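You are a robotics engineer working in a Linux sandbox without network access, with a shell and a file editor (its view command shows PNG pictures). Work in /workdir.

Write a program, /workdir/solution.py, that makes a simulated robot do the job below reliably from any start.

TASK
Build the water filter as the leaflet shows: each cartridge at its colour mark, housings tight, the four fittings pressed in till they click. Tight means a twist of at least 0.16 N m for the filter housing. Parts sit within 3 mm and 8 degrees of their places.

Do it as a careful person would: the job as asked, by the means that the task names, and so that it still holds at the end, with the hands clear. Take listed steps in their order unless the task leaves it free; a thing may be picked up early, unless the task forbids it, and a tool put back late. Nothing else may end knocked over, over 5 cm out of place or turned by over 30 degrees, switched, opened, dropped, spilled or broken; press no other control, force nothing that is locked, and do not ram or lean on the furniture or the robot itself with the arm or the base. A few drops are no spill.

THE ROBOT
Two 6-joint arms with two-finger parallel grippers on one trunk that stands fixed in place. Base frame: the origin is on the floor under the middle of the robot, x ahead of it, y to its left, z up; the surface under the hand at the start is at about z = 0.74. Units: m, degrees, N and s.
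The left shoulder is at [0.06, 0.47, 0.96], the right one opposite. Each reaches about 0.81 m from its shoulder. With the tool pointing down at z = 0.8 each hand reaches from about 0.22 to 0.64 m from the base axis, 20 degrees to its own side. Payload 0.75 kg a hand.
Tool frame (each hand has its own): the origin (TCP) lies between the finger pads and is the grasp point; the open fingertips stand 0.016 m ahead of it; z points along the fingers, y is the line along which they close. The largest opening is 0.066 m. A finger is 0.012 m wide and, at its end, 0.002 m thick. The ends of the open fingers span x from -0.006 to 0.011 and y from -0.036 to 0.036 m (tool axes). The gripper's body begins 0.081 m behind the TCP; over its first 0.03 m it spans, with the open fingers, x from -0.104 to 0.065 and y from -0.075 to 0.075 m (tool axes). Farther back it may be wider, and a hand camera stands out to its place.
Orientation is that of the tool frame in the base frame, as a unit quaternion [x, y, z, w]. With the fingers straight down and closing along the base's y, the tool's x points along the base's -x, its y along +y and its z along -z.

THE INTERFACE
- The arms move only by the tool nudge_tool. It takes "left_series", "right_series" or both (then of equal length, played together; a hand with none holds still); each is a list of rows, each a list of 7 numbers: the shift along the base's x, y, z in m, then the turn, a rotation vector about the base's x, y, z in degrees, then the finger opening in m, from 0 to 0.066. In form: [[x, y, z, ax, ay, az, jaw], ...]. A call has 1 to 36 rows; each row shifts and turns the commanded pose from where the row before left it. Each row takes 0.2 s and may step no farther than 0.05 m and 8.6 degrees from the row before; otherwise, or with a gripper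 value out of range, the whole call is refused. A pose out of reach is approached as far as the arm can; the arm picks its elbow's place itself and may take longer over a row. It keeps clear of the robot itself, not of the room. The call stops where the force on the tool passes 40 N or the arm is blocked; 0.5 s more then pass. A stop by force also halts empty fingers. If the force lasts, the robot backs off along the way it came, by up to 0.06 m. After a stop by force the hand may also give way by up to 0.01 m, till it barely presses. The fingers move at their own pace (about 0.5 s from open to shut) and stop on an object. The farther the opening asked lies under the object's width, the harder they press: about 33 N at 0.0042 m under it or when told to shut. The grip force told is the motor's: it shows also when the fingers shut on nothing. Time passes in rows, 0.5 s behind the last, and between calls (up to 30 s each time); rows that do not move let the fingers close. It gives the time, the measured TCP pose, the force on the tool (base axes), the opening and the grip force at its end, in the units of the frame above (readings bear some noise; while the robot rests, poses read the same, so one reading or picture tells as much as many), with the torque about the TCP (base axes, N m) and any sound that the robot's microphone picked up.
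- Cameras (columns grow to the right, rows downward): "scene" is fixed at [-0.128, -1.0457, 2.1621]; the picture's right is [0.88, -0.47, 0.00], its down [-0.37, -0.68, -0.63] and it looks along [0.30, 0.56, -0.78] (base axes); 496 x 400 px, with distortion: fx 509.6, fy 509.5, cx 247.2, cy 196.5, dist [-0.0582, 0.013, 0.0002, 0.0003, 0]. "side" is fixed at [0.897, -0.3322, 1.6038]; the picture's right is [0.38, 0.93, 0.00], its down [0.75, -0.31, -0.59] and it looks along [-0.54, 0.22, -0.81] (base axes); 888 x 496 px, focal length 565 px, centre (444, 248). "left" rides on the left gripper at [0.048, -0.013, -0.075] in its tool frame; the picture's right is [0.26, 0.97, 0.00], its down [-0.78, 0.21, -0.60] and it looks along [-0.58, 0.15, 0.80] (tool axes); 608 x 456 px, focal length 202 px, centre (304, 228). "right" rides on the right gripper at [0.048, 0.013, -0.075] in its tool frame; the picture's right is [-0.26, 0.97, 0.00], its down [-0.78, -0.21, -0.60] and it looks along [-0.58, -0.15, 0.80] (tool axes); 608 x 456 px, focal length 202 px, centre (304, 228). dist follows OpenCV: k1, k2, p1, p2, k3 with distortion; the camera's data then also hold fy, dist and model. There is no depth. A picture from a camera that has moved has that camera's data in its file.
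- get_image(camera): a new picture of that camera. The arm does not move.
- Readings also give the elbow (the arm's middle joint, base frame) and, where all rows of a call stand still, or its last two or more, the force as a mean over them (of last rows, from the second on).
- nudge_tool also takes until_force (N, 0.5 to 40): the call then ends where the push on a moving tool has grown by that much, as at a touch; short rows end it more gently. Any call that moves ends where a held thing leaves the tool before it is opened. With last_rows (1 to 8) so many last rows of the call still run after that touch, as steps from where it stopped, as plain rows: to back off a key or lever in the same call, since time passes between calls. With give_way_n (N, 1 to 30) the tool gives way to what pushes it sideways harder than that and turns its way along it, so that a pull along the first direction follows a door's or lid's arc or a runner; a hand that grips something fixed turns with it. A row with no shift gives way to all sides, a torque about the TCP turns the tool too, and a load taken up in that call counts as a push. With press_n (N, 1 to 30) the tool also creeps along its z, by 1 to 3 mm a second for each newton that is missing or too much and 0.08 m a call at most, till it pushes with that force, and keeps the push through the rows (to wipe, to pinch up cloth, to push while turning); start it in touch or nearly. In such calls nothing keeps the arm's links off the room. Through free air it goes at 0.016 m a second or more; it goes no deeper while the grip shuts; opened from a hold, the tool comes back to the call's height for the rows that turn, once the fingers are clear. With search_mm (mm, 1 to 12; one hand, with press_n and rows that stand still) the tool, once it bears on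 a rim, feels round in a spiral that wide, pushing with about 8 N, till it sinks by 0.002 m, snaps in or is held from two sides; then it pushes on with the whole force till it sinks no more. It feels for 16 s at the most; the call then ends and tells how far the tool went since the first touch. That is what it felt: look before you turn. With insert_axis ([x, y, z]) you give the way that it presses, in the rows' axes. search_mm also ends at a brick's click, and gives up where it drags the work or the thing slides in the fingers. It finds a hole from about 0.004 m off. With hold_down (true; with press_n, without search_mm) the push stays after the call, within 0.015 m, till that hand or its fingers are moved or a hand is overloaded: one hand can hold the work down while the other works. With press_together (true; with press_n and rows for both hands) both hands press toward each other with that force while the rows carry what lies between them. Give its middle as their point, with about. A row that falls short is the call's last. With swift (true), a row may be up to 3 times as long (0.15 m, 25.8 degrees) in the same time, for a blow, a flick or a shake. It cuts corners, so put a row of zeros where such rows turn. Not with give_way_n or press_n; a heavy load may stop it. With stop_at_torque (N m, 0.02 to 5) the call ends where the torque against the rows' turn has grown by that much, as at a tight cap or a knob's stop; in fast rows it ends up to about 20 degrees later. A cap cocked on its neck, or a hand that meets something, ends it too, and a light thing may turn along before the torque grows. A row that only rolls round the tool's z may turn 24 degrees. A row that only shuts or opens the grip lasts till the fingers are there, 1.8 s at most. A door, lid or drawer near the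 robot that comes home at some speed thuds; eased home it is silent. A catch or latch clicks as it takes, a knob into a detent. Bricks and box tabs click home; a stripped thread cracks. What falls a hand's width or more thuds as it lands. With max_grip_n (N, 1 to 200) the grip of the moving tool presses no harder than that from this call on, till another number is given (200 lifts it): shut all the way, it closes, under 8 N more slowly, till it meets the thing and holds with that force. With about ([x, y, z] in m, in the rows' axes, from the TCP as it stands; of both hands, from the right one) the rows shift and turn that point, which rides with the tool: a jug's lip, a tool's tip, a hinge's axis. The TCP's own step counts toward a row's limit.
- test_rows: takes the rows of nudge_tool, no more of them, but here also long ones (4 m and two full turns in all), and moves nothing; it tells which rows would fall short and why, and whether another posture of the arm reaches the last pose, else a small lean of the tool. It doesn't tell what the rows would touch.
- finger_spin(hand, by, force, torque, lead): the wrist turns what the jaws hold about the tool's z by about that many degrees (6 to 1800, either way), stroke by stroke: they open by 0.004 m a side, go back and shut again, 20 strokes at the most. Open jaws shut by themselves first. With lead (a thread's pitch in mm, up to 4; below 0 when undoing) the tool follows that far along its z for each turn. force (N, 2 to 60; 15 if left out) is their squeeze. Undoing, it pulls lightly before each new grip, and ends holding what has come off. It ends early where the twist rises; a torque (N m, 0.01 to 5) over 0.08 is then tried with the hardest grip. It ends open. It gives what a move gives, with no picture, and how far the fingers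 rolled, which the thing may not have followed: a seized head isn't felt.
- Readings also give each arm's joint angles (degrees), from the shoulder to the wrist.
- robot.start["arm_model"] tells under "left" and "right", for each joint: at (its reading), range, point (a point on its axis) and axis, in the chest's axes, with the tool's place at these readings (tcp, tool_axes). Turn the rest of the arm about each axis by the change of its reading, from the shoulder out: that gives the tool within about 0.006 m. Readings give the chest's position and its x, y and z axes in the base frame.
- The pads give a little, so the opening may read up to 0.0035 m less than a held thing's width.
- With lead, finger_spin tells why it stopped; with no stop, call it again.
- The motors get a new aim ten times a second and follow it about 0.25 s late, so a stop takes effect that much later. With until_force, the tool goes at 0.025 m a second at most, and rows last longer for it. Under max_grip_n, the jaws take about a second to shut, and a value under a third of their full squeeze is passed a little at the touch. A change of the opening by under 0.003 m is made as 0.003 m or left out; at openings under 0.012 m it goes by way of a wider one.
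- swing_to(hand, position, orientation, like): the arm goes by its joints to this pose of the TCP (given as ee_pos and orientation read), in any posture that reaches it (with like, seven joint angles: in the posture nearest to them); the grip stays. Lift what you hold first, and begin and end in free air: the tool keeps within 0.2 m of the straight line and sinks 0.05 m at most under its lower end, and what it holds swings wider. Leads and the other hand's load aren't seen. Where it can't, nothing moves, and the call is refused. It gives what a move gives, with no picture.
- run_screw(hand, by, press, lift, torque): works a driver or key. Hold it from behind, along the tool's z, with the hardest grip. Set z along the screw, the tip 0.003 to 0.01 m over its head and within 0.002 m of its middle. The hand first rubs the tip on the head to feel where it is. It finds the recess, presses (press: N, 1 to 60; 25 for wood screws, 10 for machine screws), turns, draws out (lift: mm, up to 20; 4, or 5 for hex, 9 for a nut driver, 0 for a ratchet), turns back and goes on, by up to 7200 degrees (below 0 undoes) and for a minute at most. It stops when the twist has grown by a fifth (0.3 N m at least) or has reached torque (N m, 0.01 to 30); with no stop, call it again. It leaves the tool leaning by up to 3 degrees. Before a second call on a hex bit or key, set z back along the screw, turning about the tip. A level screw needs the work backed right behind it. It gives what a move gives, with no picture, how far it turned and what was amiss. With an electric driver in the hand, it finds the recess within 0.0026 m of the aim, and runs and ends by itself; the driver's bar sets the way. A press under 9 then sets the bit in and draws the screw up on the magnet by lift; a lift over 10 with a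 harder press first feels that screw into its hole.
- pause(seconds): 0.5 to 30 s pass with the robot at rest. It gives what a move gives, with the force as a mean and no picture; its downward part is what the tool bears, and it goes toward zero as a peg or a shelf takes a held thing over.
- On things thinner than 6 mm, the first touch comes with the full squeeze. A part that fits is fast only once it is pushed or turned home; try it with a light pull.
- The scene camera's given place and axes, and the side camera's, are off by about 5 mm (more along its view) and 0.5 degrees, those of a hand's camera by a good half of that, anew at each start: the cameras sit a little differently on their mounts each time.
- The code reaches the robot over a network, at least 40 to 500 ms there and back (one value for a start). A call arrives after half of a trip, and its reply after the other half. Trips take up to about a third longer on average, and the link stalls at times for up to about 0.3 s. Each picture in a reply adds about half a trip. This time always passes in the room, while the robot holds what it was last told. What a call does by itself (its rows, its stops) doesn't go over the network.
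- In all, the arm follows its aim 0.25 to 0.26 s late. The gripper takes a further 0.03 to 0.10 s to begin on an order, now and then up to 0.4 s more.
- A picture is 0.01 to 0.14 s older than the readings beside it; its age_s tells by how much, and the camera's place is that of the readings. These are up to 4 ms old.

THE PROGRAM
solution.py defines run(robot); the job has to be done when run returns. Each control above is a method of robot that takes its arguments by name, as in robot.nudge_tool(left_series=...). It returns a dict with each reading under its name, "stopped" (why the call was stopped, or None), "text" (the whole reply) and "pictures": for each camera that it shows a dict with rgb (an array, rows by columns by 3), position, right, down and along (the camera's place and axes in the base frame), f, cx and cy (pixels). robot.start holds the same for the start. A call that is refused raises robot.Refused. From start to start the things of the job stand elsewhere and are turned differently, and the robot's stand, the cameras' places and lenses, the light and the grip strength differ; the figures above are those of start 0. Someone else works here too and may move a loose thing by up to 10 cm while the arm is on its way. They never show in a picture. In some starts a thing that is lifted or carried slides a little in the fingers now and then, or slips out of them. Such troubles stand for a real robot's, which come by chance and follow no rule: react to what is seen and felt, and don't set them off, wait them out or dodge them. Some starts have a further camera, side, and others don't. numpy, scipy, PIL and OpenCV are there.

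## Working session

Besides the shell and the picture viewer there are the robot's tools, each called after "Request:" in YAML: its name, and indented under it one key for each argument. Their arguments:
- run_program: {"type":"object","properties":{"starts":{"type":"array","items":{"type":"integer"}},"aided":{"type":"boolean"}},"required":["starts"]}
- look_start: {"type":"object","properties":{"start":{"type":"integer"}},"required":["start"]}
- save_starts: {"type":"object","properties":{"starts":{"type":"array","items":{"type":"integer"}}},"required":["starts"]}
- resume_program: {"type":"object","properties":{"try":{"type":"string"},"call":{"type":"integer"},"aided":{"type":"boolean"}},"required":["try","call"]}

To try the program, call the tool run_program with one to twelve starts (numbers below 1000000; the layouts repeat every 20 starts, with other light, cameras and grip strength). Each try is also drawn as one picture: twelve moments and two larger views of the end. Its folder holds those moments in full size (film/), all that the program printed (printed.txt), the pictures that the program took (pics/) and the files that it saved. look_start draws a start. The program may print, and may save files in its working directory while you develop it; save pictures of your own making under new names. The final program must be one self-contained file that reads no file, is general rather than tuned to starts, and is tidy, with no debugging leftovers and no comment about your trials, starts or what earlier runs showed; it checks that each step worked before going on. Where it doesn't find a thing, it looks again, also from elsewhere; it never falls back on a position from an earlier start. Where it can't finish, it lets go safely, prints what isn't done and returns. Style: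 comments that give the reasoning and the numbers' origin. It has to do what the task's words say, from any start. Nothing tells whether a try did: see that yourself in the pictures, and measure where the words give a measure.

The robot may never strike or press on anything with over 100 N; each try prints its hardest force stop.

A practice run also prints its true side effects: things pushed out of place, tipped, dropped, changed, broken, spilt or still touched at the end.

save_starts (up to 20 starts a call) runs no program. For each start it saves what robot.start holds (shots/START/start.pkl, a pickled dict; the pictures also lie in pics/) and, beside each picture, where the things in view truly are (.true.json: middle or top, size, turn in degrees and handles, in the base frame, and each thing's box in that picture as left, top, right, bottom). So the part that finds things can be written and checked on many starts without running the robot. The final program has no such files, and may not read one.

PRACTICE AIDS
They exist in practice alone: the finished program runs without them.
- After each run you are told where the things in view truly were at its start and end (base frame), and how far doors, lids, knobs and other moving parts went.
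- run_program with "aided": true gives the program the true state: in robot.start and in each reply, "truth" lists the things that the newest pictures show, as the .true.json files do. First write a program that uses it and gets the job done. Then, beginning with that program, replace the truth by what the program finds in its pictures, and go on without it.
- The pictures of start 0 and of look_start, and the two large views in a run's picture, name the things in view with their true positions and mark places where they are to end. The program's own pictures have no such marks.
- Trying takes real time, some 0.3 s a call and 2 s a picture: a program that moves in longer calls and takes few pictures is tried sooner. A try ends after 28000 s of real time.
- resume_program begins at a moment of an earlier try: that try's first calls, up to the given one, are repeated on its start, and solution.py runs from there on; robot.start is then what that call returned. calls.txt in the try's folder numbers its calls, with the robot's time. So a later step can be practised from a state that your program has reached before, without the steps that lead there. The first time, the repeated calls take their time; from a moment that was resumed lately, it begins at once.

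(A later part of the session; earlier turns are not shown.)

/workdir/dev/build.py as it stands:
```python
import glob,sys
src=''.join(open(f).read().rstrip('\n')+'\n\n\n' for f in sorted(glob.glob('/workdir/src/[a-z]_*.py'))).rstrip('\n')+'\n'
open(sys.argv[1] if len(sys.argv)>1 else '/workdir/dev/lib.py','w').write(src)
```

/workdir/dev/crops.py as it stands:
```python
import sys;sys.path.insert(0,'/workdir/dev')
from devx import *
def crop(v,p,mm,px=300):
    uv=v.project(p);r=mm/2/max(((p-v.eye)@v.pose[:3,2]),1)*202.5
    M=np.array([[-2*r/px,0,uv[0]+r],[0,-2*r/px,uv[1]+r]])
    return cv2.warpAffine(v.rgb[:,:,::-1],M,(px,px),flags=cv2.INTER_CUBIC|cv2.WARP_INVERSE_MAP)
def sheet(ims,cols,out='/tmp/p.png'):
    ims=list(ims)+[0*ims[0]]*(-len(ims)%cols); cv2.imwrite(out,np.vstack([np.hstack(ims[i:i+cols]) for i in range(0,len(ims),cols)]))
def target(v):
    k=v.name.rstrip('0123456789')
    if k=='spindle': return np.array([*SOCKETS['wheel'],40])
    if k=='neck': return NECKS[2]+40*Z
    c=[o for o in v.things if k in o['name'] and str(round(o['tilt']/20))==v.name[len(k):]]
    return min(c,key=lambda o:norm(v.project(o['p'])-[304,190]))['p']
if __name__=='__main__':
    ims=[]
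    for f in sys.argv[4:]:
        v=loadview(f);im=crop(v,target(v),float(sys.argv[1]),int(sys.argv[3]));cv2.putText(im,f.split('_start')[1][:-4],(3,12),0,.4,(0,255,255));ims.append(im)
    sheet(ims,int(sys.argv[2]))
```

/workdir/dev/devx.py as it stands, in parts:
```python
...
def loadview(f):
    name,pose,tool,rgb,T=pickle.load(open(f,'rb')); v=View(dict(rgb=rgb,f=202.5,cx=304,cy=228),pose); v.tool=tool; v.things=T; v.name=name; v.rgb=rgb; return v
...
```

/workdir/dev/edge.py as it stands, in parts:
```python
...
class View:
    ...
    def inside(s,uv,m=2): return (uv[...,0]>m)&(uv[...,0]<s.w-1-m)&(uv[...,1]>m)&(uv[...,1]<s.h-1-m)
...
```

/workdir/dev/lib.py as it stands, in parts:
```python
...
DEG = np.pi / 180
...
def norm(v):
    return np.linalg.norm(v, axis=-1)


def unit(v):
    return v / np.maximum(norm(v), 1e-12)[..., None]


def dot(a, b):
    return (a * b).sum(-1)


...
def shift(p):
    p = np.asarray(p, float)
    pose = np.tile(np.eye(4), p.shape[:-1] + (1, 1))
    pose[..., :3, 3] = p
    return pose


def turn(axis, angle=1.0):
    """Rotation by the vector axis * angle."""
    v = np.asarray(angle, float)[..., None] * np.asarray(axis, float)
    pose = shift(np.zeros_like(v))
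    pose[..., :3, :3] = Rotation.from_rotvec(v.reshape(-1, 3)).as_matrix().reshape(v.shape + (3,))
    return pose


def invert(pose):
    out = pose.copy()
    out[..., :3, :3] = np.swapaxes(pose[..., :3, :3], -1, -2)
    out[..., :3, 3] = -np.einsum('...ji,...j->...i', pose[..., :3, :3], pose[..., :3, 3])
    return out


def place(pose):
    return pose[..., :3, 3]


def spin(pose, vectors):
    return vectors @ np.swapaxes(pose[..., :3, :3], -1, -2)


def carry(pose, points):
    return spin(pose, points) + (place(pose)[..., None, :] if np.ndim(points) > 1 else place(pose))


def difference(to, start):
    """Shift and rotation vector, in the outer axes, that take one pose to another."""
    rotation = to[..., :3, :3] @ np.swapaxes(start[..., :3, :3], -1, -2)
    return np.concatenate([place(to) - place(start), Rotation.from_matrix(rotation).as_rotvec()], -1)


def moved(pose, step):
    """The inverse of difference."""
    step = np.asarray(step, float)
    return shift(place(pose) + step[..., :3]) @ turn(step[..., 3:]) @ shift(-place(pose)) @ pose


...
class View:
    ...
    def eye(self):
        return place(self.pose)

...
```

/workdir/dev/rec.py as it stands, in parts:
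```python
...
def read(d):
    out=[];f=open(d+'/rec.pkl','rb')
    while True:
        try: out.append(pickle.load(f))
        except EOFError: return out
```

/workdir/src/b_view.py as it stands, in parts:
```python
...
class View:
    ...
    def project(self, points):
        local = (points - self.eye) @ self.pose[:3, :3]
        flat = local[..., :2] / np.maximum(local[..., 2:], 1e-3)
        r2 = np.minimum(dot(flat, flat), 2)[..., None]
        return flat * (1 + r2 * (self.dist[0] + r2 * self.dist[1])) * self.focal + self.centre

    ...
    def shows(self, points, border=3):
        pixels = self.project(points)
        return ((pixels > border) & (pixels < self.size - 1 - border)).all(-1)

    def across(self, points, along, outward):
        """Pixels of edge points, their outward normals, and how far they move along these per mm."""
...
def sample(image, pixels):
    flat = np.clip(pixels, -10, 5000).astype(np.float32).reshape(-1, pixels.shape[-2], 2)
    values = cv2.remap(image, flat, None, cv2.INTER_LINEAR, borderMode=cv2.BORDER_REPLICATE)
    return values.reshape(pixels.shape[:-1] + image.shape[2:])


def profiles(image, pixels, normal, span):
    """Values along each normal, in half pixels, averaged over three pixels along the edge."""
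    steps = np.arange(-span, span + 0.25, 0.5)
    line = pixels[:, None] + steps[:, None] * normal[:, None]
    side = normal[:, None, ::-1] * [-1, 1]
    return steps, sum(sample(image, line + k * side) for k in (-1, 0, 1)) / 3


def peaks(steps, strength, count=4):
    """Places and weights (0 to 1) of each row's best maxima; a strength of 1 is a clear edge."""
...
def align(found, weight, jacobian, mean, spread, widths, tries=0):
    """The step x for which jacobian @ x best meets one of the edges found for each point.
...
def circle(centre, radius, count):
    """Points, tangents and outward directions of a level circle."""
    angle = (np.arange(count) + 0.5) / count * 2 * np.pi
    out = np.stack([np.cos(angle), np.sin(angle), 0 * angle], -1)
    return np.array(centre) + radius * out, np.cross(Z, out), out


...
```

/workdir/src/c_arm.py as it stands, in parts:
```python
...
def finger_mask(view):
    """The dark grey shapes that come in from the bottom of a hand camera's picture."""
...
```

View /tmp/p.png

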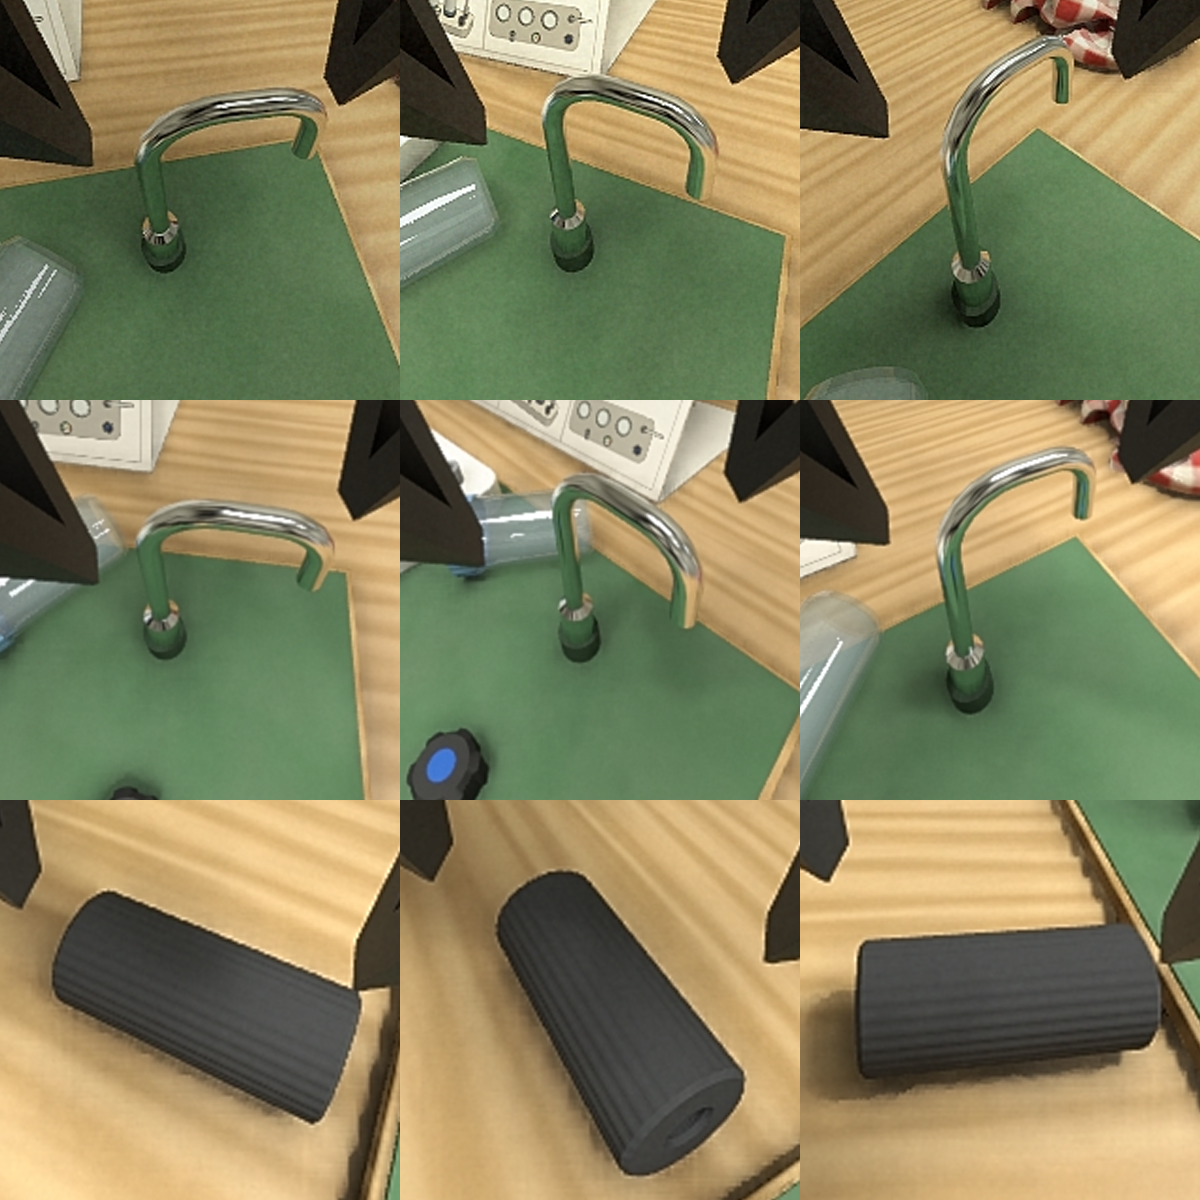

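```bash
cd /workdir; git init -q 2>/dev/null; mv src/c_arm.py src/e_arm.py; cat > src/c_shapes.py <<'E'
# -------------------------------------------------------------------- shapes
COLOURS = ['board', 'wood', 'white', 'black', 'orange', 'blue', 'collar', 'clear', 'grey', 'chrome', 'brass', 'red']
DIRECTIONS = unit(np.array([p for p in np.ndindex(5, 5, 5) if {0, 4} & set(p)]) - 2.0)
# Along a ray from a surface, the distances at which it is tested for running into something.
RAY = np.array([1.5, 3, 5, 8, 12, 17, 23, 31, 41, 54, 70, 90, 115])


class Piece:
    """A body of revolution with a convex profile: (radius, height) pairs, counter-clockwise."""

    def __init__(self, colour, profile, pose=np.eye(4), sector=(0, 360)):
        self.colour, self.pose, self.sector = COLOURS.index(colour), pose, np.array(sector) * DEG
        self.corners = np.array(profile, float)
        self.sides = np.roll(self.corners, -1, 0) - self.corners
        self.normals = unit(self.sides[:, ::-1] * [1, -1])
        self.real = 2 * self.corners[:, 0] + self.sides[:, 0] > 0            # not the axis itself
        self.paint = np.ptp(self.corners[:, 1]) < 0.5

    def distance(self, points):
        local = (points - place(self.pose)) @ self.pose[:3, :3]
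        radius = np.hypot(local[..., 0], local[..., 1])
        distance = np.full(radius.shape, -np.inf)
        for normal, corner in zip(self.normals[self.real], self.corners[self.real]):
            np.maximum(distance, normal[0] * radius + (normal[1] * local[..., 2] - normal @ corner), out=distance)
        return distance

    def revolve(self, pair, angles):
        """A vector given in the profile's plane, at these angles round the axis."""
        return spin(self.pose, np.stack([pair[0] * np.cos(angles), pair[0] * np.sin(angles), pair[1] + 0 * angles], -1))

    def edges(self):
        """What can become an outline: points, tangents, and the normals of the two faces that meet there."""
        for k, (corner, side, normal) in enumerate(zip(self.corners, self.sides, self.normals)):
            angles = np.linspace(*self.sector, int(np.ptp(self.sector) * np.sqrt(corner[0]) * 1.5), endpoint=False)
            if not self.paint or normal[1] > 0.5 or self.normals[k - 1, 1] > 0.5:
                yield (self.revolve(corner, angles), self.revolve((1, 0), angles + np.pi / 2),
                       self.revolve(self.normals[k - 1], angles), self.revolve(normal, angles))
            count = int(abs(side[1]) / 3 * self.real[k])
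            angles = np.arange(48) * np.pi / 24
            for share in (np.arange(count) + 0.5) / max(count, 1):
                yield (self.revolve(corner + share * side, angles), self.revolve(unit(side), angles),
                       self.revolve(normal, angles - np.pi / 48), self.revolve(normal, angles + np.pi / 48))

    def skin(self, spacing):
        """Points on the surface, with their normals scaled by the area that each stands for."""
        for corner, side, normal in zip(self.corners[self.real], self.sides[self.real], self.normals[self.real]):
            rings = int(norm(side) / spacing) + 1
            for k in range(rings):
                point = corner + (k + 0.5) / rings * side
                count = int(np.ptp(self.sector) * point[0] / spacing) + 3
                angles = self.sector[0] + (np.arange(count) + 0.25 + k % 2 / 2) / count * np.ptp(self.sector)
                area = np.ptp(self.sector) * point[0] / count * norm(side) / rings
                yield self.revolve(point, angles), self.revolve(normal, angles) * area


def disc(colour, radius, bottom, top, chamfers=(0, 0), bore=0, **more):
    low, high = chamfers
    profile = [(bore, bottom), (radius - low, bottom), (radius, bottom + low), (radius, top - high),
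               (radius - high, top), (bore, top)]
    return Piece(colour, list(dict.fromkeys(profile)), **more)


def bend(colour, radius, points):
    """A tube through points (x, z) of the x-z plane."""
    return [disc(colour, radius, -0.5, np.hypot(x1 - x0, z1 - z0) + 0.5,
                 pose=shift((x0, 0, z0)) @ turn(Y, np.arctan2(x1 - x0, z1 - z0)))
            for (x0, z0), (x1, z1) in zip(points, points[1:])]


class Shape:
    """A rigid thing made of pieces. A part's z is its axis, and its origin is the end that goes in first."""

    def __init__(self, pieces, spacing=5.0):
        self.pieces = pieces
        self.solid = [piece for piece in pieces if not piece.paint]
        self.opaque = [piece for piece in self.solid if COLOURS[piece.colour] != 'clear']

        def gather(samples):
            rows = [(row[0] + place(piece.pose), *row[1:], np.full(len(row[0]), piece.colour),
                     np.full(len(row[0]), piece.paint)) for piece in pieces for row in samples(piece)]
            return [np.concatenate(column) for column in zip(*rows)]

        self.edges = gather(Piece.edges)
        low, high = self.edges[0].min(0), self.edges[0].max(0)
        self.middle, self.height = (low + high) / 2, high[2]
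        self.radius = norm(self.edges[0] - self.middle).max()
        points, normals, colours, paint = gather(lambda piece: piece.skin(spacing))
        bare = self.distance(points + unit(normals)) > 0.5
        for piece in pieces:
            if piece.paint and np.ptp(piece.sector) > 6:
                bare &= paint | (piece.distance(points) > 0.5)
        self.skin, self.colours, normals = points[bare], colours[bare], normals[bare]
        # The area that each skin point shows towards each direction.
        rays = self.skin[:, None] + DIRECTIONS[:, None, None] * RAY[:, None]
        self.shown = np.maximum(DIRECTIONS @ normals.T, 0) * (self.distance(rays, self.opaque).min(-1) > 0)

    def distance(self, points, pieces=None):
        """A lower bound of the distance from the surface; below zero inside."""
        return np.min([piece.distance(points) for piece in pieces or self.solid], axis=0)

    def outline(self, eye):
        """Points, tangents, outward directions and inner colours of the outline as seen from the eye."""
        points, along, first, second, colours, paint = self.edges
        sight = unit(eye - points)
        use = np.where(paint, sight[:, 2] > 0.2, dot(first, sight) * dot(second, sight) < 0)
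        hidden = self.distance(points[use, None] + sight[use, None] * RAY[:, None], self.opaque).min(1) < -0.15
        backed = self.distance(points[use] - sight[use] * 1.5) < -0.15
        use[use] = ~hidden & (paint[use] | ~backed)
        outward = first + second
        outward[paint, 2] = 0
        return points[use], along[use], outward[use], colours[use]
E
cat > dev/dims.py <<'E'
"""Fit the shapes' dimensions to the close-ups."""
import sys;sys.path.insert(0,'/workdir/dev')
from crops import *
SIDE=turn(Y,np.pi/2)
B={
'cartridge':(lambda p:[disc('white',p[0],0,p[1],(p[2],p[2]),p[3])],[19,84,1.2,7]),
'plug':(lambda p:[disc('blue',p[0],0,p[1]+1,(p[2],0)),disc('blue',p[3],p[1],p[4],(0,p[5]))],[5.6,12.1,1,13,24,1.5]),
'housing':(lambda p:[disc('collar',p[0],0,p[1],bore=p[2]),disc('clear',p[3],p[1],p[4],(0,p[5]))],[27.5,16.1,24.5,25.5,98,4]),
'meter':(lambda p:[disc('brass',p[0],0,p[1]+1,(p[2],0)),disc('chrome',p[3],p[1],p[4]+1),disc('chrome',p[5],p[4],p[6]+1),disc('chrome',p[7],p[6],p[8],(0,p[9])),disc('white',p[10],p[8],p[8]+.1)],[3.8,14.2,1.3,6,19.1,15,33,16,36,1.2,13.5]),
'handwheel':(lambda p:[disc('black',p[0],0,p[1],(0,p[2])),disc('blue',p[3],p[1],p[1]+.1)],[14.4,20,3.1,5.5]),
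'elbow':(lambda p:[disc('grey',p[0],0,p[1]+1,(p[2],0)),disc('grey',p[3],p[1],p[4],(0,p[5])),disc('grey',p[6],0,p[7],(0,p[11]),pose=shift(p[8]*Z)@SIDE),disc('blue',p[9],p[7]-1,p[10],pose=shift(p[8]*Z)@SIDE)],[3.8,14.2,1,8,41,2,7.5,22.1,33,6,25,1]),
'spout':(lambda p:[disc('chrome',5.3,0,15,(1,0)),Piece('chrome',[(0,14),(p[0],14),(p[0],p[1]),(p[2],p[3]),(0,p[3])])]+bend('chrome',p[4],[(0,38),(0,p[5])]+[(p[6+2*k],p[7+2*k]) for k in range(8)]),[9,36.1,5.5,42.2,5.1,112.1,3,125,10,135,21,140,32.5,141,44,140.2,55,135,62,125.2,65,106]),
}
def rows(S,pose,v,span,S2=()):
    pts,al,out,col=S.outline(carry(invert(pose),v.eye))
    P=carry(pose,pts); ok=v.shows(P)&(sample(v.blind,v.project(P))<.01)&(P[:,2]>v.floor)
    if ok.sum()<3: return np.zeros((0,4)),np.zeros((0,4)),np.zeros((0,6+len(S2))),np.zeros((0,2))
    pts,P=pts[ok],P[ok]
    pix,n,gain=v.across(P,spin(pose,al[ok]),spin(pose,out[ok]))
    steps,c=profiles(v.image,pix,n,span)
    found,w=peaks(steps,norm(2*gaussian_filter1d(np.sqrt(c),1.5,axis=1,order=1))/.04)
    J=np.c_[gain,np.cross(P-place(pose),gain)]
    if S2:
        from scipy.spatial import cKDTree
        idx=cKDTree(S.edges[0]).query(pts)[1]
        J=np.c_[J,np.array([dot(gain,spin(pose,(e[idx]-pts)/1e-4)) for e in S2]).T]
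    return found,w,J,pix
def fit(S,pose,V,stages=((8,(3,2)),(4,(1.5,1)),(3,(1,))),sd=(2,4)):
    prior=pose; c=spin(pose,S.middle); G=np.eye(6); G[:3,3:]=np.cross(np.eye(3),c).T*-1
    G[:3,3:]=np.array([np.cross(c,a) for a in np.eye(3)]).T
    spread=G@np.diag(np.r_[[sd[0]]*3,[sd[1]*DEG]*3]**2)@G.T
    for span,widths in stages:
        f,w,J,_=map(np.concatenate,zip(*[rows(S,pose,v,span) for v in V]))
        s,x,I,m=align(f,w,J,difference(prior,pose),spread,widths); pose=moved(pose,x)
    return m.mean(),pose,spread
def groups(kind):
    for run in ('0','2','16'):
        F=sorted(glob.glob(f'/workdir/runs/009_start{run}/v_*_{kind}*.pkl'))
        for i in range(0,len(F),3):
            V=[loadview(f) for f in F[i:i+3]]
            for v in V: v.blind=finger_mask(v)*(kind!='cartridge'); v.floor=14 if kind=='spout' else -99
            p=target(V[0]); o=[o for o in V[0].things if norm(o['p']-p)<.1][0]
            yield V,o
def draw(S,pose,V,mm,px):
    for v in V:
        p=carry(pose,S.middle); im=crop(v,p,mm,px); uv=v.project(p); r=mm/2/((p-v.eye)@v.pose[:3,2])*202.5
        for q in v.project(carry(pose,S.outline(carry(invert(pose),v.eye))[0])):
            cv2.circle(im,tuple(np.round(((uv+r)-q)/(2*r/px)*16).astype(int).tolist()),14,(255,0,255),-1,cv2.LINE_AA,4)
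        yield im
if __name__=='__main__':
  ims=[];OUT={}
  for kind in sys.argv[1:]:
    build,p0=B[kind]; p=np.array(p0,float); S=Shape(build(p)); G=[]
    for V,o in groups(kind):
        yaws=[-90] if kind=='spout' else [0] if o['tilt'] in (0,180) else range(0,360,15)
        C=[shift(o['p'])@turn(Z,y*DEG)@turn(Y,o['tilt']*DEG)@turn(Z,s*DEG)@shift(-S.middle) for y in yaws for s in ((90,-90) if kind=='elbow' else (0,))]
        if len(C)>1: C=[max((fit(S,c,V,((6,(3,2)),(3,(1,)))) for c in C),key=lambda t:t[0])[1]]
        m,pose,spread=fit(S,C[0],V); G.append([V,o,pose,spread])
    n=len(p)
    for it,(span,widths) in enumerate([(6,(3,2))]*(3 if kind=='spout' else 0)+[(4,(1.5,1))]*2+[(3,(1,.7))]*3):
        S=Shape(build(p)); S2=[Shape(build(p+1e-4*d)).edges[0] for d in np.eye(n)]; S2=[e if len(e)==len(S.edges[0]) else S.edges[0] for e in S2]
        R=[];N=n+6*len(G); spread=np.zeros((N,N)); spread[:n,:n]=np.eye(n)*(3 if kind=='spout' else 1)**2; mean=np.zeros(N); mean[:n]=p0-p
        for g,(V,o,pose,sp) in enumerate(G):
            f,w,J,_=map(np.concatenate,zip(*[rows(S,pose,v,span,S2) for v in V])); K=np.zeros((len(J),N)); K[:,:n]=J[:,6:]; K[:,n+6*g:n+6*g+6]=J[:,:6]; R.append((f,w,K))
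            k=slice(n+6*g,n+6*g+6); spread[k,k]=sp
            if o['tilt']==0:
                spread[k,k]=np.diag([2,2,.1,.001,.001,.1])**2; mean[k][2]=(0 if o['p'][2]-S.middle[2]>-5 else -11)-pose[2,3]; mean[k][3:]=np.cross(pose[:3,2],Z)
            else: mean[k][:3]=o['p']-carry(pose,S.middle)
        s,x,I,m=align(*map(np.concatenate,zip(*R)),mean,spread,widths); p=p+x[:n]
        for g,e in enumerate(G): e[2]=moved(e[2],x[n+6*g:n+6*g+6])
    print(kind,'share %.2f'%m.mean(),p,'\n   +-',np.sqrt(np.diag(np.linalg.inv(I+np.linalg.inv(spread))))[:n]); S=Shape(build(p))
    for V,o,pose,_ in G: print('   ',carry(pose,S.middle)-o['p'],o['tilt'],'%.1f'%(np.arccos(pose[2,2])/DEG),place(pose))
    for V,o,pose,_ in (G[:2] if kind=='spout' else G[:1]+G[-1:]): ims+=list(draw(S,pose,V,2.2*S.radius,400 if kind=='spout' else 240))
    pickle.dump([([v.name for v in V],o,pose) for V,o,pose,_ in G],open(f'/workdir/dev/poses_{kind}.pkl','wb'))
  sheet(ims,3 if kind=='spout' else 6)
E
python3 dev/build.py; time python3 dev/dims.py cartridge plug housing meter handwheel elbow
```

```text
cartridge share 0.85 [19.05 83.51  1.12  6.08] 
   +- [0.02 0.11 0.11 0.07]
    [ 0.65 -0.55 -0.11] 0 0.0 [104.65 278.43   0.13]
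    [ 0.48 -0.7  -0.01] 0 0.0 [119.49 313.32   0.24]
    [ 0.95 -0.74  0.72] 90 89.5 [ 90.31 519.01   7.33]
    [ 0.66 -0.63 -0.01] 0 0.0 [105.67 271.4    0.23]
plug share 0.57 [ 5.69 11.56  1.96 12.73 23.16 -0.14] 
   +- [0.06 0.12 0.2  0.03 0.1  0.04]
    [ 0.28 -0.86 -0.26] 0 0.0 [-20.74 351.14   0.09]
    [ 0.16 -0.35 -0.39] 0 0.0 [ 42.14 146.65  -0.04]
    [-0.02 -0.64  0.4 ] 180 179.2 [315.09 354.21  13.05]
    [-0.33 -1.3   1.13] 56 62.3 [-10.65 274.73   6.74]
    [ 0.21 -0.11 -0.43] 0 0.0 [ 59.18 127.88  -0.08]
    [ 0.1  -0.72 -1.54] 56 60.0 [255.04 237.24  -7.35]
housing share 0.49 [28.02 15.67 25.88 25.79 97.99  4.48] 
   +- [0.03 0.06 0.04 0.02 0.1  0.14]
    [0.13 0.32 0.39] 91 90.9 [232.07 222.47  29.13]
    [-0.35  0.04 -0.05] 0 0.1 [189.59 225.05  -0.04]
    [-0.12 -0.34  0.42] 91 91.3 [ 176.12 -191.14   29.54]
    [-0.02 -0.   -0.02] 0 0.1 [189.94 225.02  -0.01]
    [ 0.42 -0.6   0.24] 91 91.2 [195.76 370.62  29.3 ]
meter share 0.67 [ 3.69 14.24  1.43  3.63 21.1  15.35 34.76 15.07 36.79  0.69 14.42] 
   +- [0.1  0.81 0.26 0.19 0.18 0.06 0.15 0.13 0.12 0.21 0.04]
    [ 0.54 -0.22  0.44] 0 0.0 [  46.54 -227.23   -0.  ]
    [ 0.59 -0.15  0.49] 0 0.0 [  42.59 -148.15    0.04]
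    [-0.9  -0.65  0.45] 180 179.0 [ 311.43 -271.61   25.89]
handwheel share 0.71 [15.27 20.3   3.39  6.16] 
   +- [0.05 0.11 0.14 0.05]
    [ 0.54 -0.38  0.27] 0 0.0 [ 65.54 -27.37   0.07]
    [ 0.53 -0.1   0.25] 0 0.0 [ 104.54 -309.1     0.05]
    [ 0.48 -0.34  0.33] 0 0.0 [ 73.48 -12.34   0.13]
elbow share 0.82 [ 3.83 15.7   2.05  7.83 40.83  2.39  7.88 22.28 30.88  6.06 25.24  1.44] 
   +- [0.07 0.18 0.3  0.06 0.2  0.28 0.07 0.38 0.19 0.12 0.14 0.45]
    [-0.12  0.1   1.77] 90 93.1 [  -1.72 -342.74   10.87]
    [ 0.15 -0.28  1.81] 90 93.0 [ 37.62 -99.61  10.69]
    [-0.19  0.26  1.69] 90 92.3 [  26.08 -281.44   10.36]
real	0m15.457s
user	0m15.920s
sys	0m0.760s
```

View /tmp/p.png

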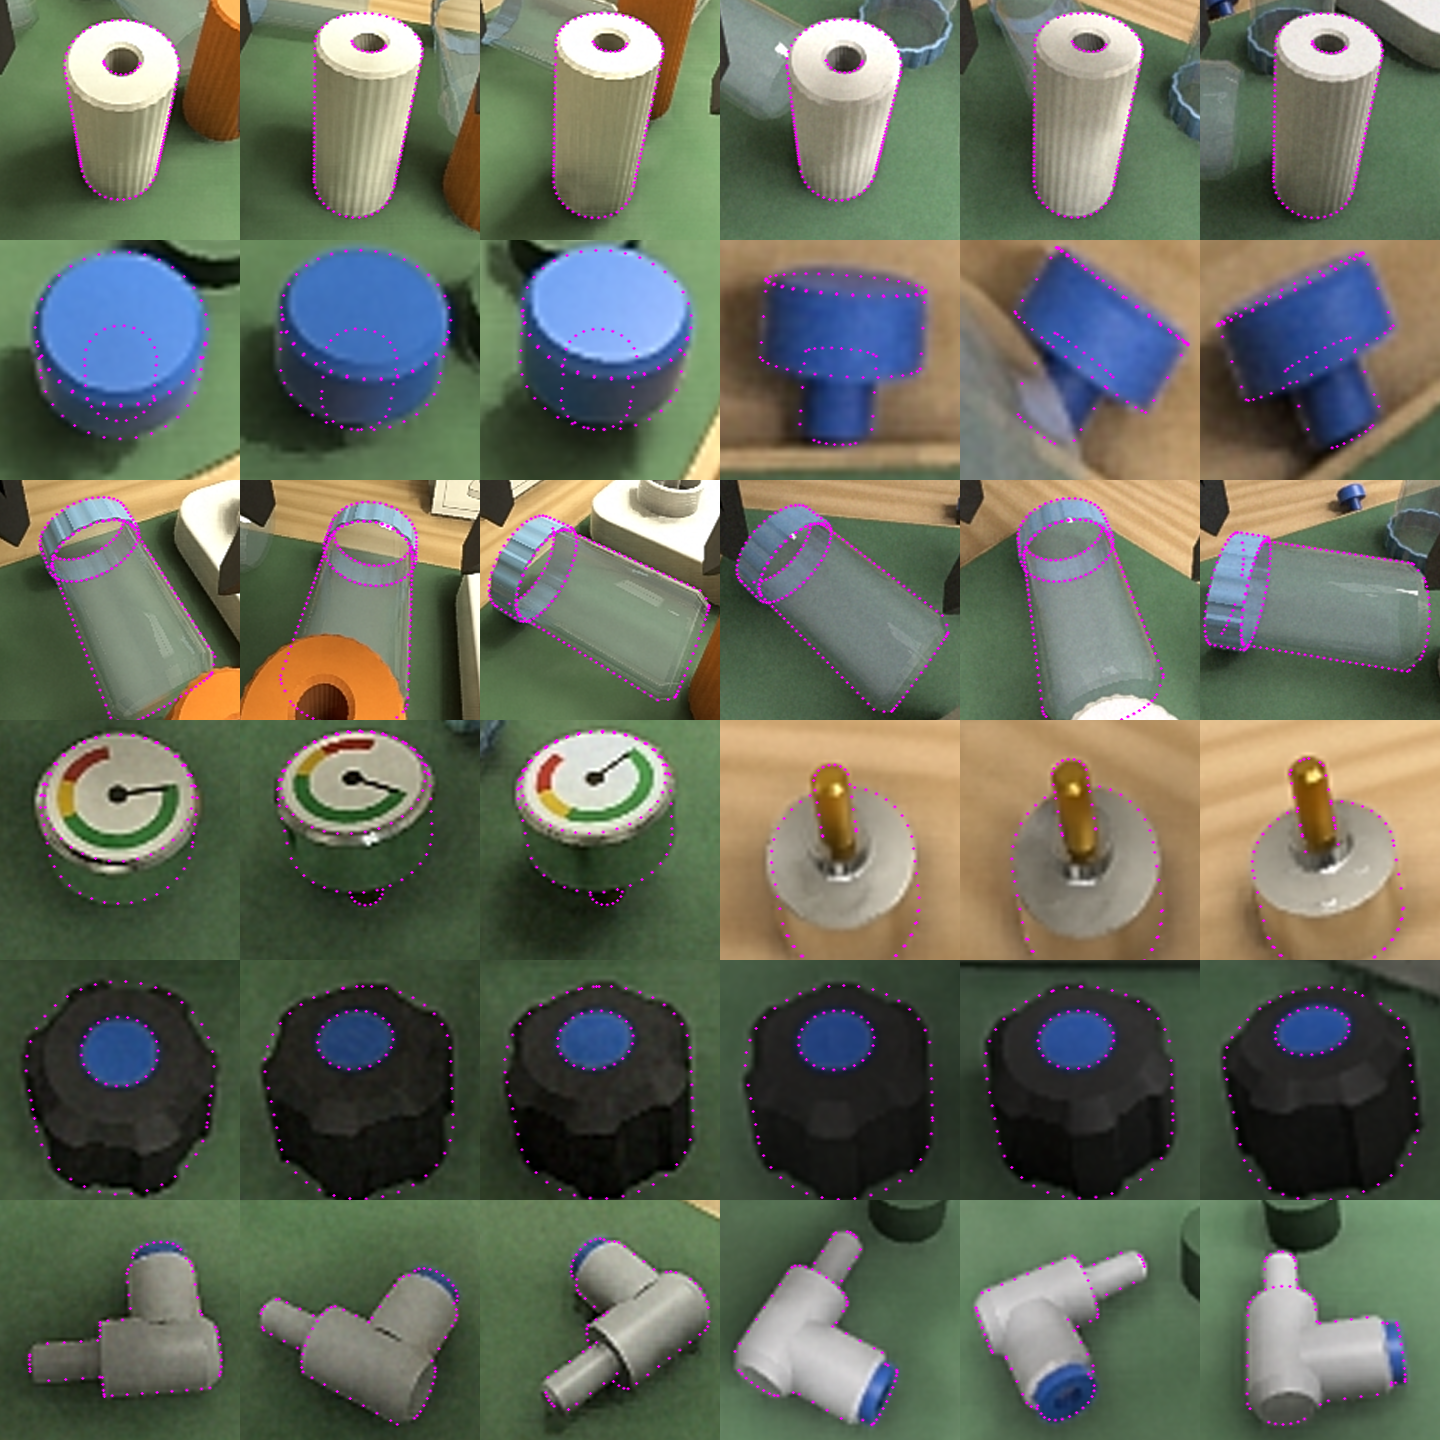

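```bash
cd /workdir; python3 - <<'E'
import re
s=open('dev/dims.py').read()
s=s.replace("            else: mean[k][:3]=o['p']-carry(pose,S.middle)","""            elif kind=='elbow':
                spread[k,k]=np.diag([2,2,.1,.001,.001,.1])**2; mean[k][2]=8-pose[2,3]; mean[k][3:]=np.cross(pose[:3,1]*np.sign(pose[2,1]),Z)
            elif o['tilt']==180:
                spread[k,k]=np.diag([2,2,.1,.001,.001,.1])**2; mean[k][2]=2*o['p'][2]+11-pose[2,3]; mean[k][3:]=np.cross(-pose[:3,2],Z)
            else: mean[k][:3]=o['p']-carry(pose,S.middle)""")
s=s.replace("disc('blue',p[3],p[1],p[4],(0,p[5]))],[5.6,12.1,1,13,24,1.5]","disc('blue',p[3],p[1],p[4],(0,1.8))],[5.6,12.1,1,13,24]")
s=s.replace("400 if kind=='spout' else 240","400").replace("3 if kind=='spout' else 6","3")
open('dev/dims.py','w').write(s)
E
python3 dev/dims.py elbow plug; cp /tmp/p.png /tmp/q.png; python3 -c "
import cv2;i=cv2.imread('/tmp/q.png');cv2.imwrite('/tmp/p.png',i[:1200])"
```

```text
elbow share 0.76 [ 3.93 15.61  0.85  7.94 40.86  2.38  7.99 22.25 30.74  5.92 25.41  1.33] 
   +- [0.06 0.16 0.29 0.06 0.19 0.24 0.07 0.38 0.17 0.12 0.13 0.45]
    [ 0.7  -0.05  0.29] 90 90.0 [  -0.52 -342.71    8.28]
    [0.63 0.21 0.24] 90 90.0 [ 37.97 -98.73   8.22]
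    [0.07 0.55 0.31] 90 90.0 [  26.35 -281.07    8.3 ]
plug share 0.79 [ 5.95 12.57  2.31 12.81 24.88] 
   +- [0.1  0.14 0.23 0.04 0.13]
    [ 0.36 -0.83  0.58] 0 0.0 [-20.64 351.17   0.14]
    [ 0.24 -0.29  0.46] 0 0.0 [ 42.24 146.72   0.02]
    [ 0.03 -0.59 -0.41] 180 180.0 [315.03 354.4   13.03]
    [-0.35 -1.03  1.13] 56 54.6 [-10.5  275.23   4.93]
    [ 0.28 -0.05  0.48] 0 0.0 [ 59.28 127.95   0.04]
    [ 0.37 -0.64 -2.92] 56 58.3 [254.84 237.36  -9.46]
```

View /tmp/p.png

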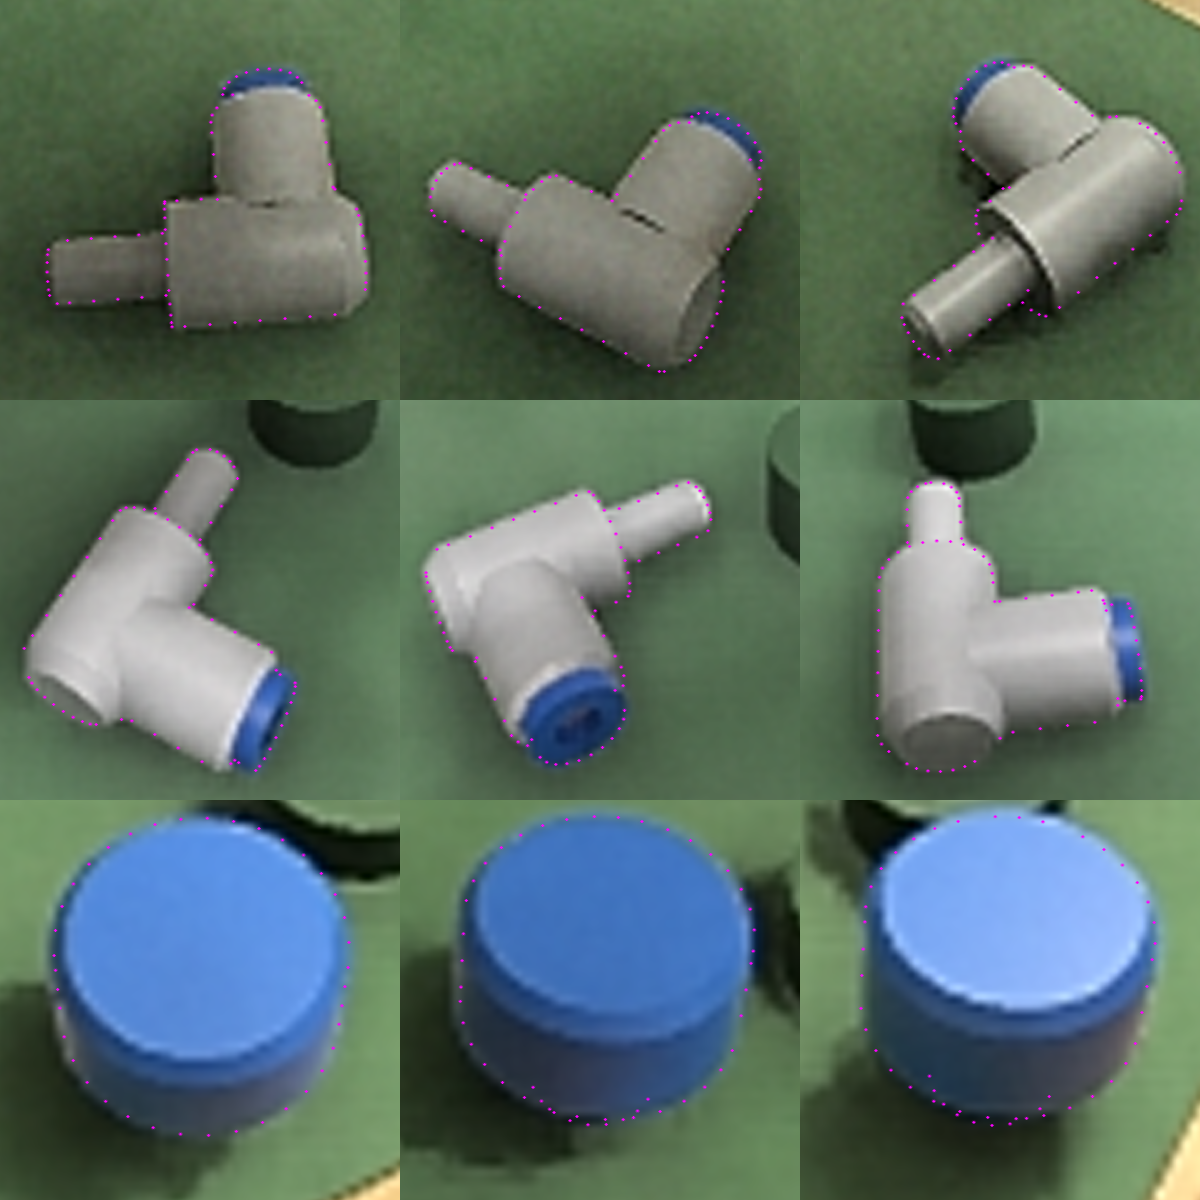

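```bash
cd /workdir; sed -i "s/S=Shape(build(p)); G=\[\]/S=Shape(build(p)); G=[]; NS=kind=='spout'/; s/m,pose,spread=fit(S,C\[0\],V); G/m,pose,spread=fit(S,C[0],V,sd=(.4,.3) if NS else (2,4)); G/" dev/dims.py; python3 dev/dims.py spout
```

```text
spout share 0.55 [ 11.83  13.62   3.7   47.29   3.97 111.5    3.18 121.36  10.38 132.56  18.77 135.69  30.02 136.57  42.41 136.62  59.04 133.34  61.62 128.62  62.5  102.02] 
   +- [0.04 0.21 0.34 1.35 0.02 0.36 0.24 0.48 0.13 0.21 0.23 0.2  0.22 0.2  0.2  0.2  0.12 0.21 0.11 0.36 0.09 0.23]
    [-0.07  2.68  0.4 ] 4 4.9 [ 189.69 -304.03    3.71]
    [-0.24  2.41  0.08] 4 4.7 [ 189.3  -304.58    3.26]
    [-0.41  2.73  0.18] 4 4.7 [ 188.86 -304.32    3.33]
```

View /tmp/p.png

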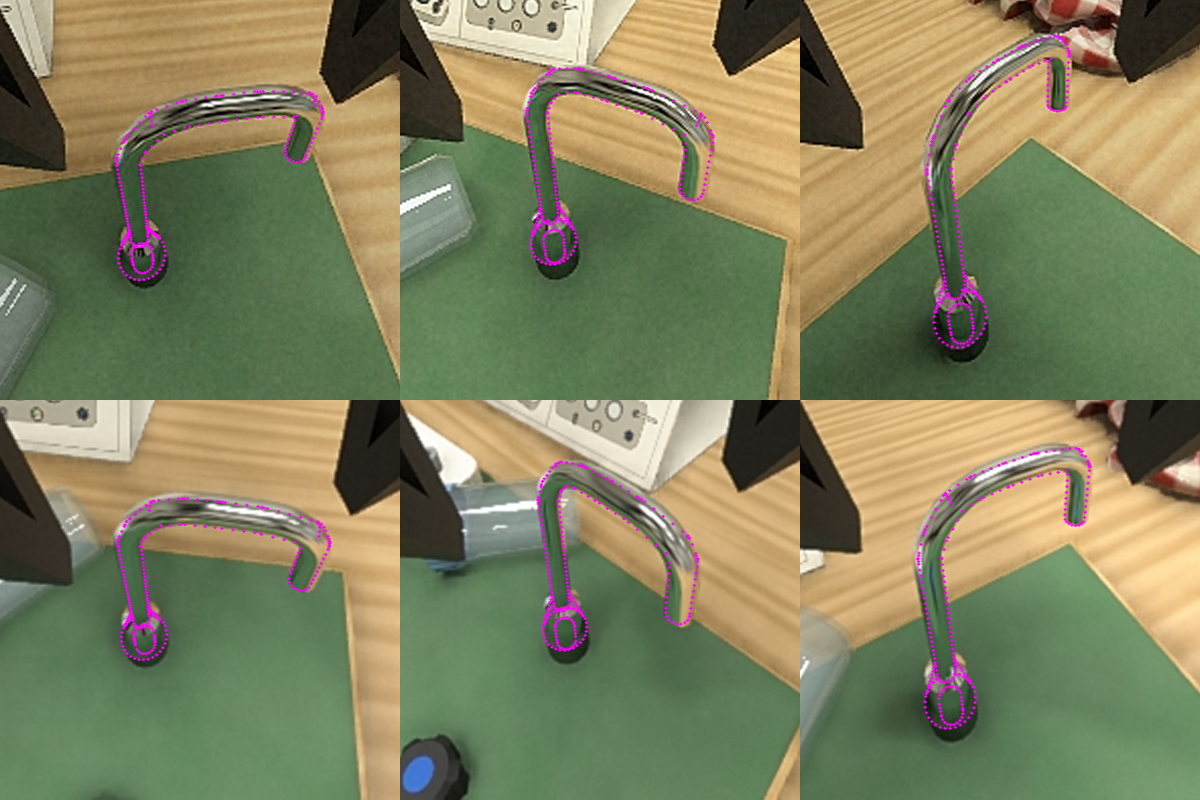

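```bash
cd /workdir; cat > dev/dims2.py <<'E'
import sys;sys.path.insert(0,'/workdir/dev')
from dims import *
V=[loadview(f) for f in sorted(glob.glob('/workdir/runs/009_start*/v_*.pkl'))]
for v in V: v.blind=finger_mask(v); v.floor=-99
ims=[]
def go(name,build,p0,far=170,show=3):
    p=np.array(p0,float);n=len(p)
    c=Shape(build(p)).middle
    W=sorted([v for v in V if v.shows(c,30) and norm(v.eye-c)<far and sample(v.blind,v.project(c[None]))[0]<.1],key=lambda v:norm(v.eye-c))[:25]
    for span,widths in [(8,(4,3))]*3+[(4,(1.5,1))]*2+[(3,(1,.7))]*2:
        S=Shape(build(p)); S2=[Shape(build(p+1e-4*d)).edges[0] for d in np.eye(n)]; S2=[e if len(e)==len(S.edges[0]) else S.edges[0] for e in S2]
        f,w,J,_=map(np.concatenate,zip(*[rows(S,np.eye(4),v,span,S2) for v in W]))
        s,x,I,m=align(f,w,J[:,6:],p0-p,np.eye(n)*4,widths); p=p+x
    print(name,len(W),'%.2f'%m.mean(),p); ims.extend(draw(Shape(build(p)),np.eye(4),W[:show],50,240))
ring=lambda p:[disc('black',p[2],0,p[3],bore=p[4],pose=shift((p[0],p[1],0)))]
for y in (190,255,320): go('plug holder',ring,[0,y,11.5,8,6.2],show=2)
go('h',ring,[10,-192,9.5,10,4.5],200);go('h',ring,[45,-290,9.5,10,4.5],200)
go('spout holder',lambda p:[disc('black',p[2],0,p[3],pose=shift((p[0],p[1],0)))],[190,-305,10.5,12],260)
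go('spindle',lambda p:[disc('grey',p[2],31.4,p[3],pose=shift((p[0],p[1],0))),disc('brass',p[4],39,p[5],(0,1.2),pose=shift((p[0],p[1],0)))],[141.1,-132.4,12,40,4,53])
go('spigot',lambda p:[disc('grey',p[2],40,p[3],(0,p[4]),pose=shift((p[0],p[1],0)))],[189.2,-60.25,5.8,58,1.2])
go('seal',lambda p:[disc('black',p[2],p[5],p[3],bore=p[4],pose=shift((p[0],p[1],0)))],[0,0,28,18,24,10.1],200)
S=Shape([disc('chrome',5.3,0,17,(1,0)),Piece('chrome',[(0,16),(9,16),(9,36),(5.5,42),(0,42)])]+bend('chrome',5,[(0,38),(0,118),(3,130),(11,138),(22,141),(43,141),(54,138),(62,130),(65,118),(65,105)]))
pose=shift((190.5,-305.5,0))@turn(Z,-90*DEG)@turn(Y,4*DEG); print(carry(pose,S.middle))
W=[v for v in V if v.name.startswith('spout')][:3]
ims+=list(draw(S,pose,W,150,240)); S.middle=np.array([0,0,25.]); ims+=list(draw(S,pose,W,50,240))
sheet(ims,6)
E
python3 dev/dims2.py
```

```text
plug holder 3 0.34 [  1.15 191.99  13.56   0.22   7.08]Traceback (most recent call last):
  File "/workdir/dev/dims2.py", line 16, in <module>
    for y in (190,255,320): go('plug holder',ring,[0,y,11.5,8,6.2],show=2)
                            ~~^^^^^^^^^^^^^^^^^^^^^^^^^^^^^^^^^^^^^^^^^^^^
  File "/workdir/dev/dims2.py", line 14, in go
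    print(name,len(W),'%.2f'%m.mean(),p); ims.extend(draw(Shape(build(p)),np.eye(4),W[:show],50,240))
                                                          ~~~~~^^^^^^^^^^
  File "/workdir/dev/lib.py", line 393, in __init__
    bare = self.distance(points + unit(normals)) > 0.5
           ~~~~~~~~~~~~~^^^^^^^^^^^^^^^^^^^^^^^^
  File "/workdir/dev/lib.py", line 404, in distance
    return np.min([piece.distance(points) for piece in pieces or self.solid], axis=0)
           ~~~~~~^^^^^^^^^^^^^^^^^^^^^^^^^^^^^^^^^^^^^^^^^^^^^^^^^^^^^^^^^^^^^^^^^^^^
    return _wrapreduction(a, np.minimum, 'min', axis, None, out,
                          keepdims=keepdims, initial=initial, where=where)
    return ufunc.reduce(obj, axis, dtype, out, **passkwargs)
           ~~~~~~~~~~~~^^^^^^^^^^^^^^^^^^^^^^^^^^^^^^^^^^^^^
ValueError: zero-size array to reduction operation minimum which has no identity
```

View /tmp/p.png

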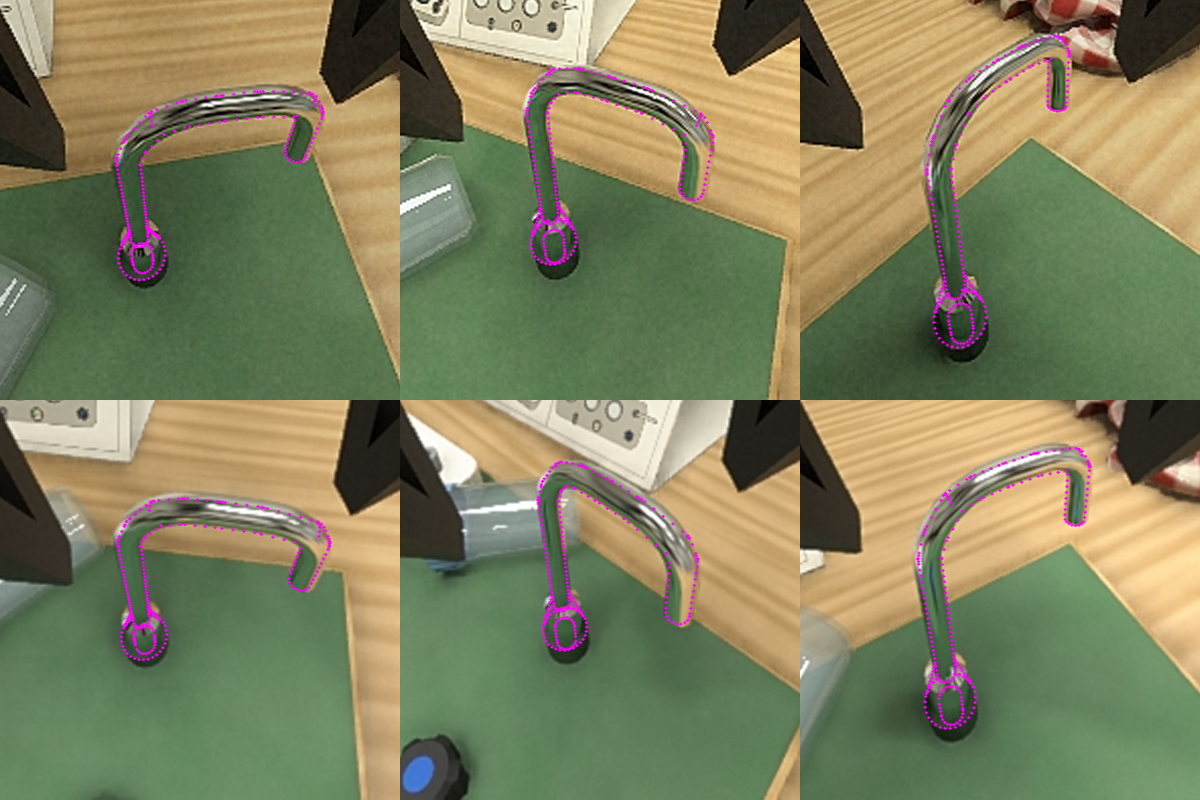

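```bash
cd /workdir; cat > dev/ortho.py <<'E'
import sys;sys.path.insert(0,'/workdir/dev')
from crops import *
V=[loadview(f) for f in sorted(glob.glob('/workdir/runs/009_start*/v_*.pkl'))]
ims=[]
for c in [(0,190),(0,255),(0,320),(10,-192),(45,-290),(190,-305)]:
    c=np.r_[c,8.]
    W=[v for v in V if v.shows(c,30) and norm(v.eye-c)<230 and sample(finger_mask(v),v.project(c[None]))[0]<.1]
    g=(np.arange(200)-99.5)/4
    def ortho(v,z): P=np.stack(np.broadcast_arrays(c[0]-g[:,None],c[1]-g[None],z),-1); return sample(v.image,v.project(P))
    best=[]
    for z in range(0,22):
        I=np.array([cv2.Sobel(cv2.GaussianBlur(np.sqrt(ortho(v,float(z)).mean(2)),(0,0),2),-1,0,1) for v in W]); best.append((np.median(I,0)**2).sum())
    z=int(np.argmax(best)); print(c,len(W),z,np.round(np.array(best)/max(best),2))
    W.sort(key=lambda v:norm(v.eye-c))
    for im in [np.median([ortho(v,float(z)) for v in W],0),np.median([ortho(v,0.) for v in W],0)]+[ortho(v,float(z)) for v in W[:4]]:
        im=np.ascontiguousarray((np.clip(im*1.5,0,1)*255).astype(np.uint8)[:,:,::-1])
        for k in range(20,200,40):
            for l in range(20,200,40): cv2.circle(im,(k,l),1,(255,0,255))
        ims.append(im)
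sheet(ims,6)
E
python3 dev/ortho.py
```

```text
[  0. 190.   8.] 14 11 [0.56 0.69 0.69 0.53 0.39 0.33 0.36 0.45 0.62 0.84 1.   1.   0.82 0.55 0.36 0.24 0.16 0.12 0.08 0.06 0.05 0.05]
[  0. 255.   8.] 10 10 [0.56 0.77 0.72 0.51 0.3  0.18 0.15 0.2  0.39 0.76 1.   0.84 0.61 0.33 0.17 0.1  0.06 0.04 0.02 0.02 0.01 0.01]
[  0. 320.   8.] 7 11 [0.5  0.54 0.51 0.46 0.42 0.41 0.45 0.54 0.68 0.85 0.98 1.   0.84 0.62 0.45 0.31 0.21 0.15 0.12 0.08 0.06 0.04]
[  10. -192.    8.] 9 16 [0.37 0.47 0.42 0.36 0.29 0.22 0.17 0.13 0.1  0.09 0.1  0.14 0.24 0.42 0.67 0.92 1.   0.82 0.54 0.33 0.2  0.12]
[  45. -290.    8.] 11 16 [0.53 0.61 0.55 0.41 0.27 0.16 0.1  0.08 0.08 0.08 0.09 0.13 0.23 0.43 0.71 0.9  1.   0.85 0.53 0.24 0.11 0.05]
[ 190. -305.    8.] 4 1 [0.94 1.   0.95 0.8  0.62 0.48 0.39 0.33 0.3  0.28 0.28 0.29 0.31 0.34 0.38 0.42 0.44 0.37 0.28 0.22 0.2  0.21]
```

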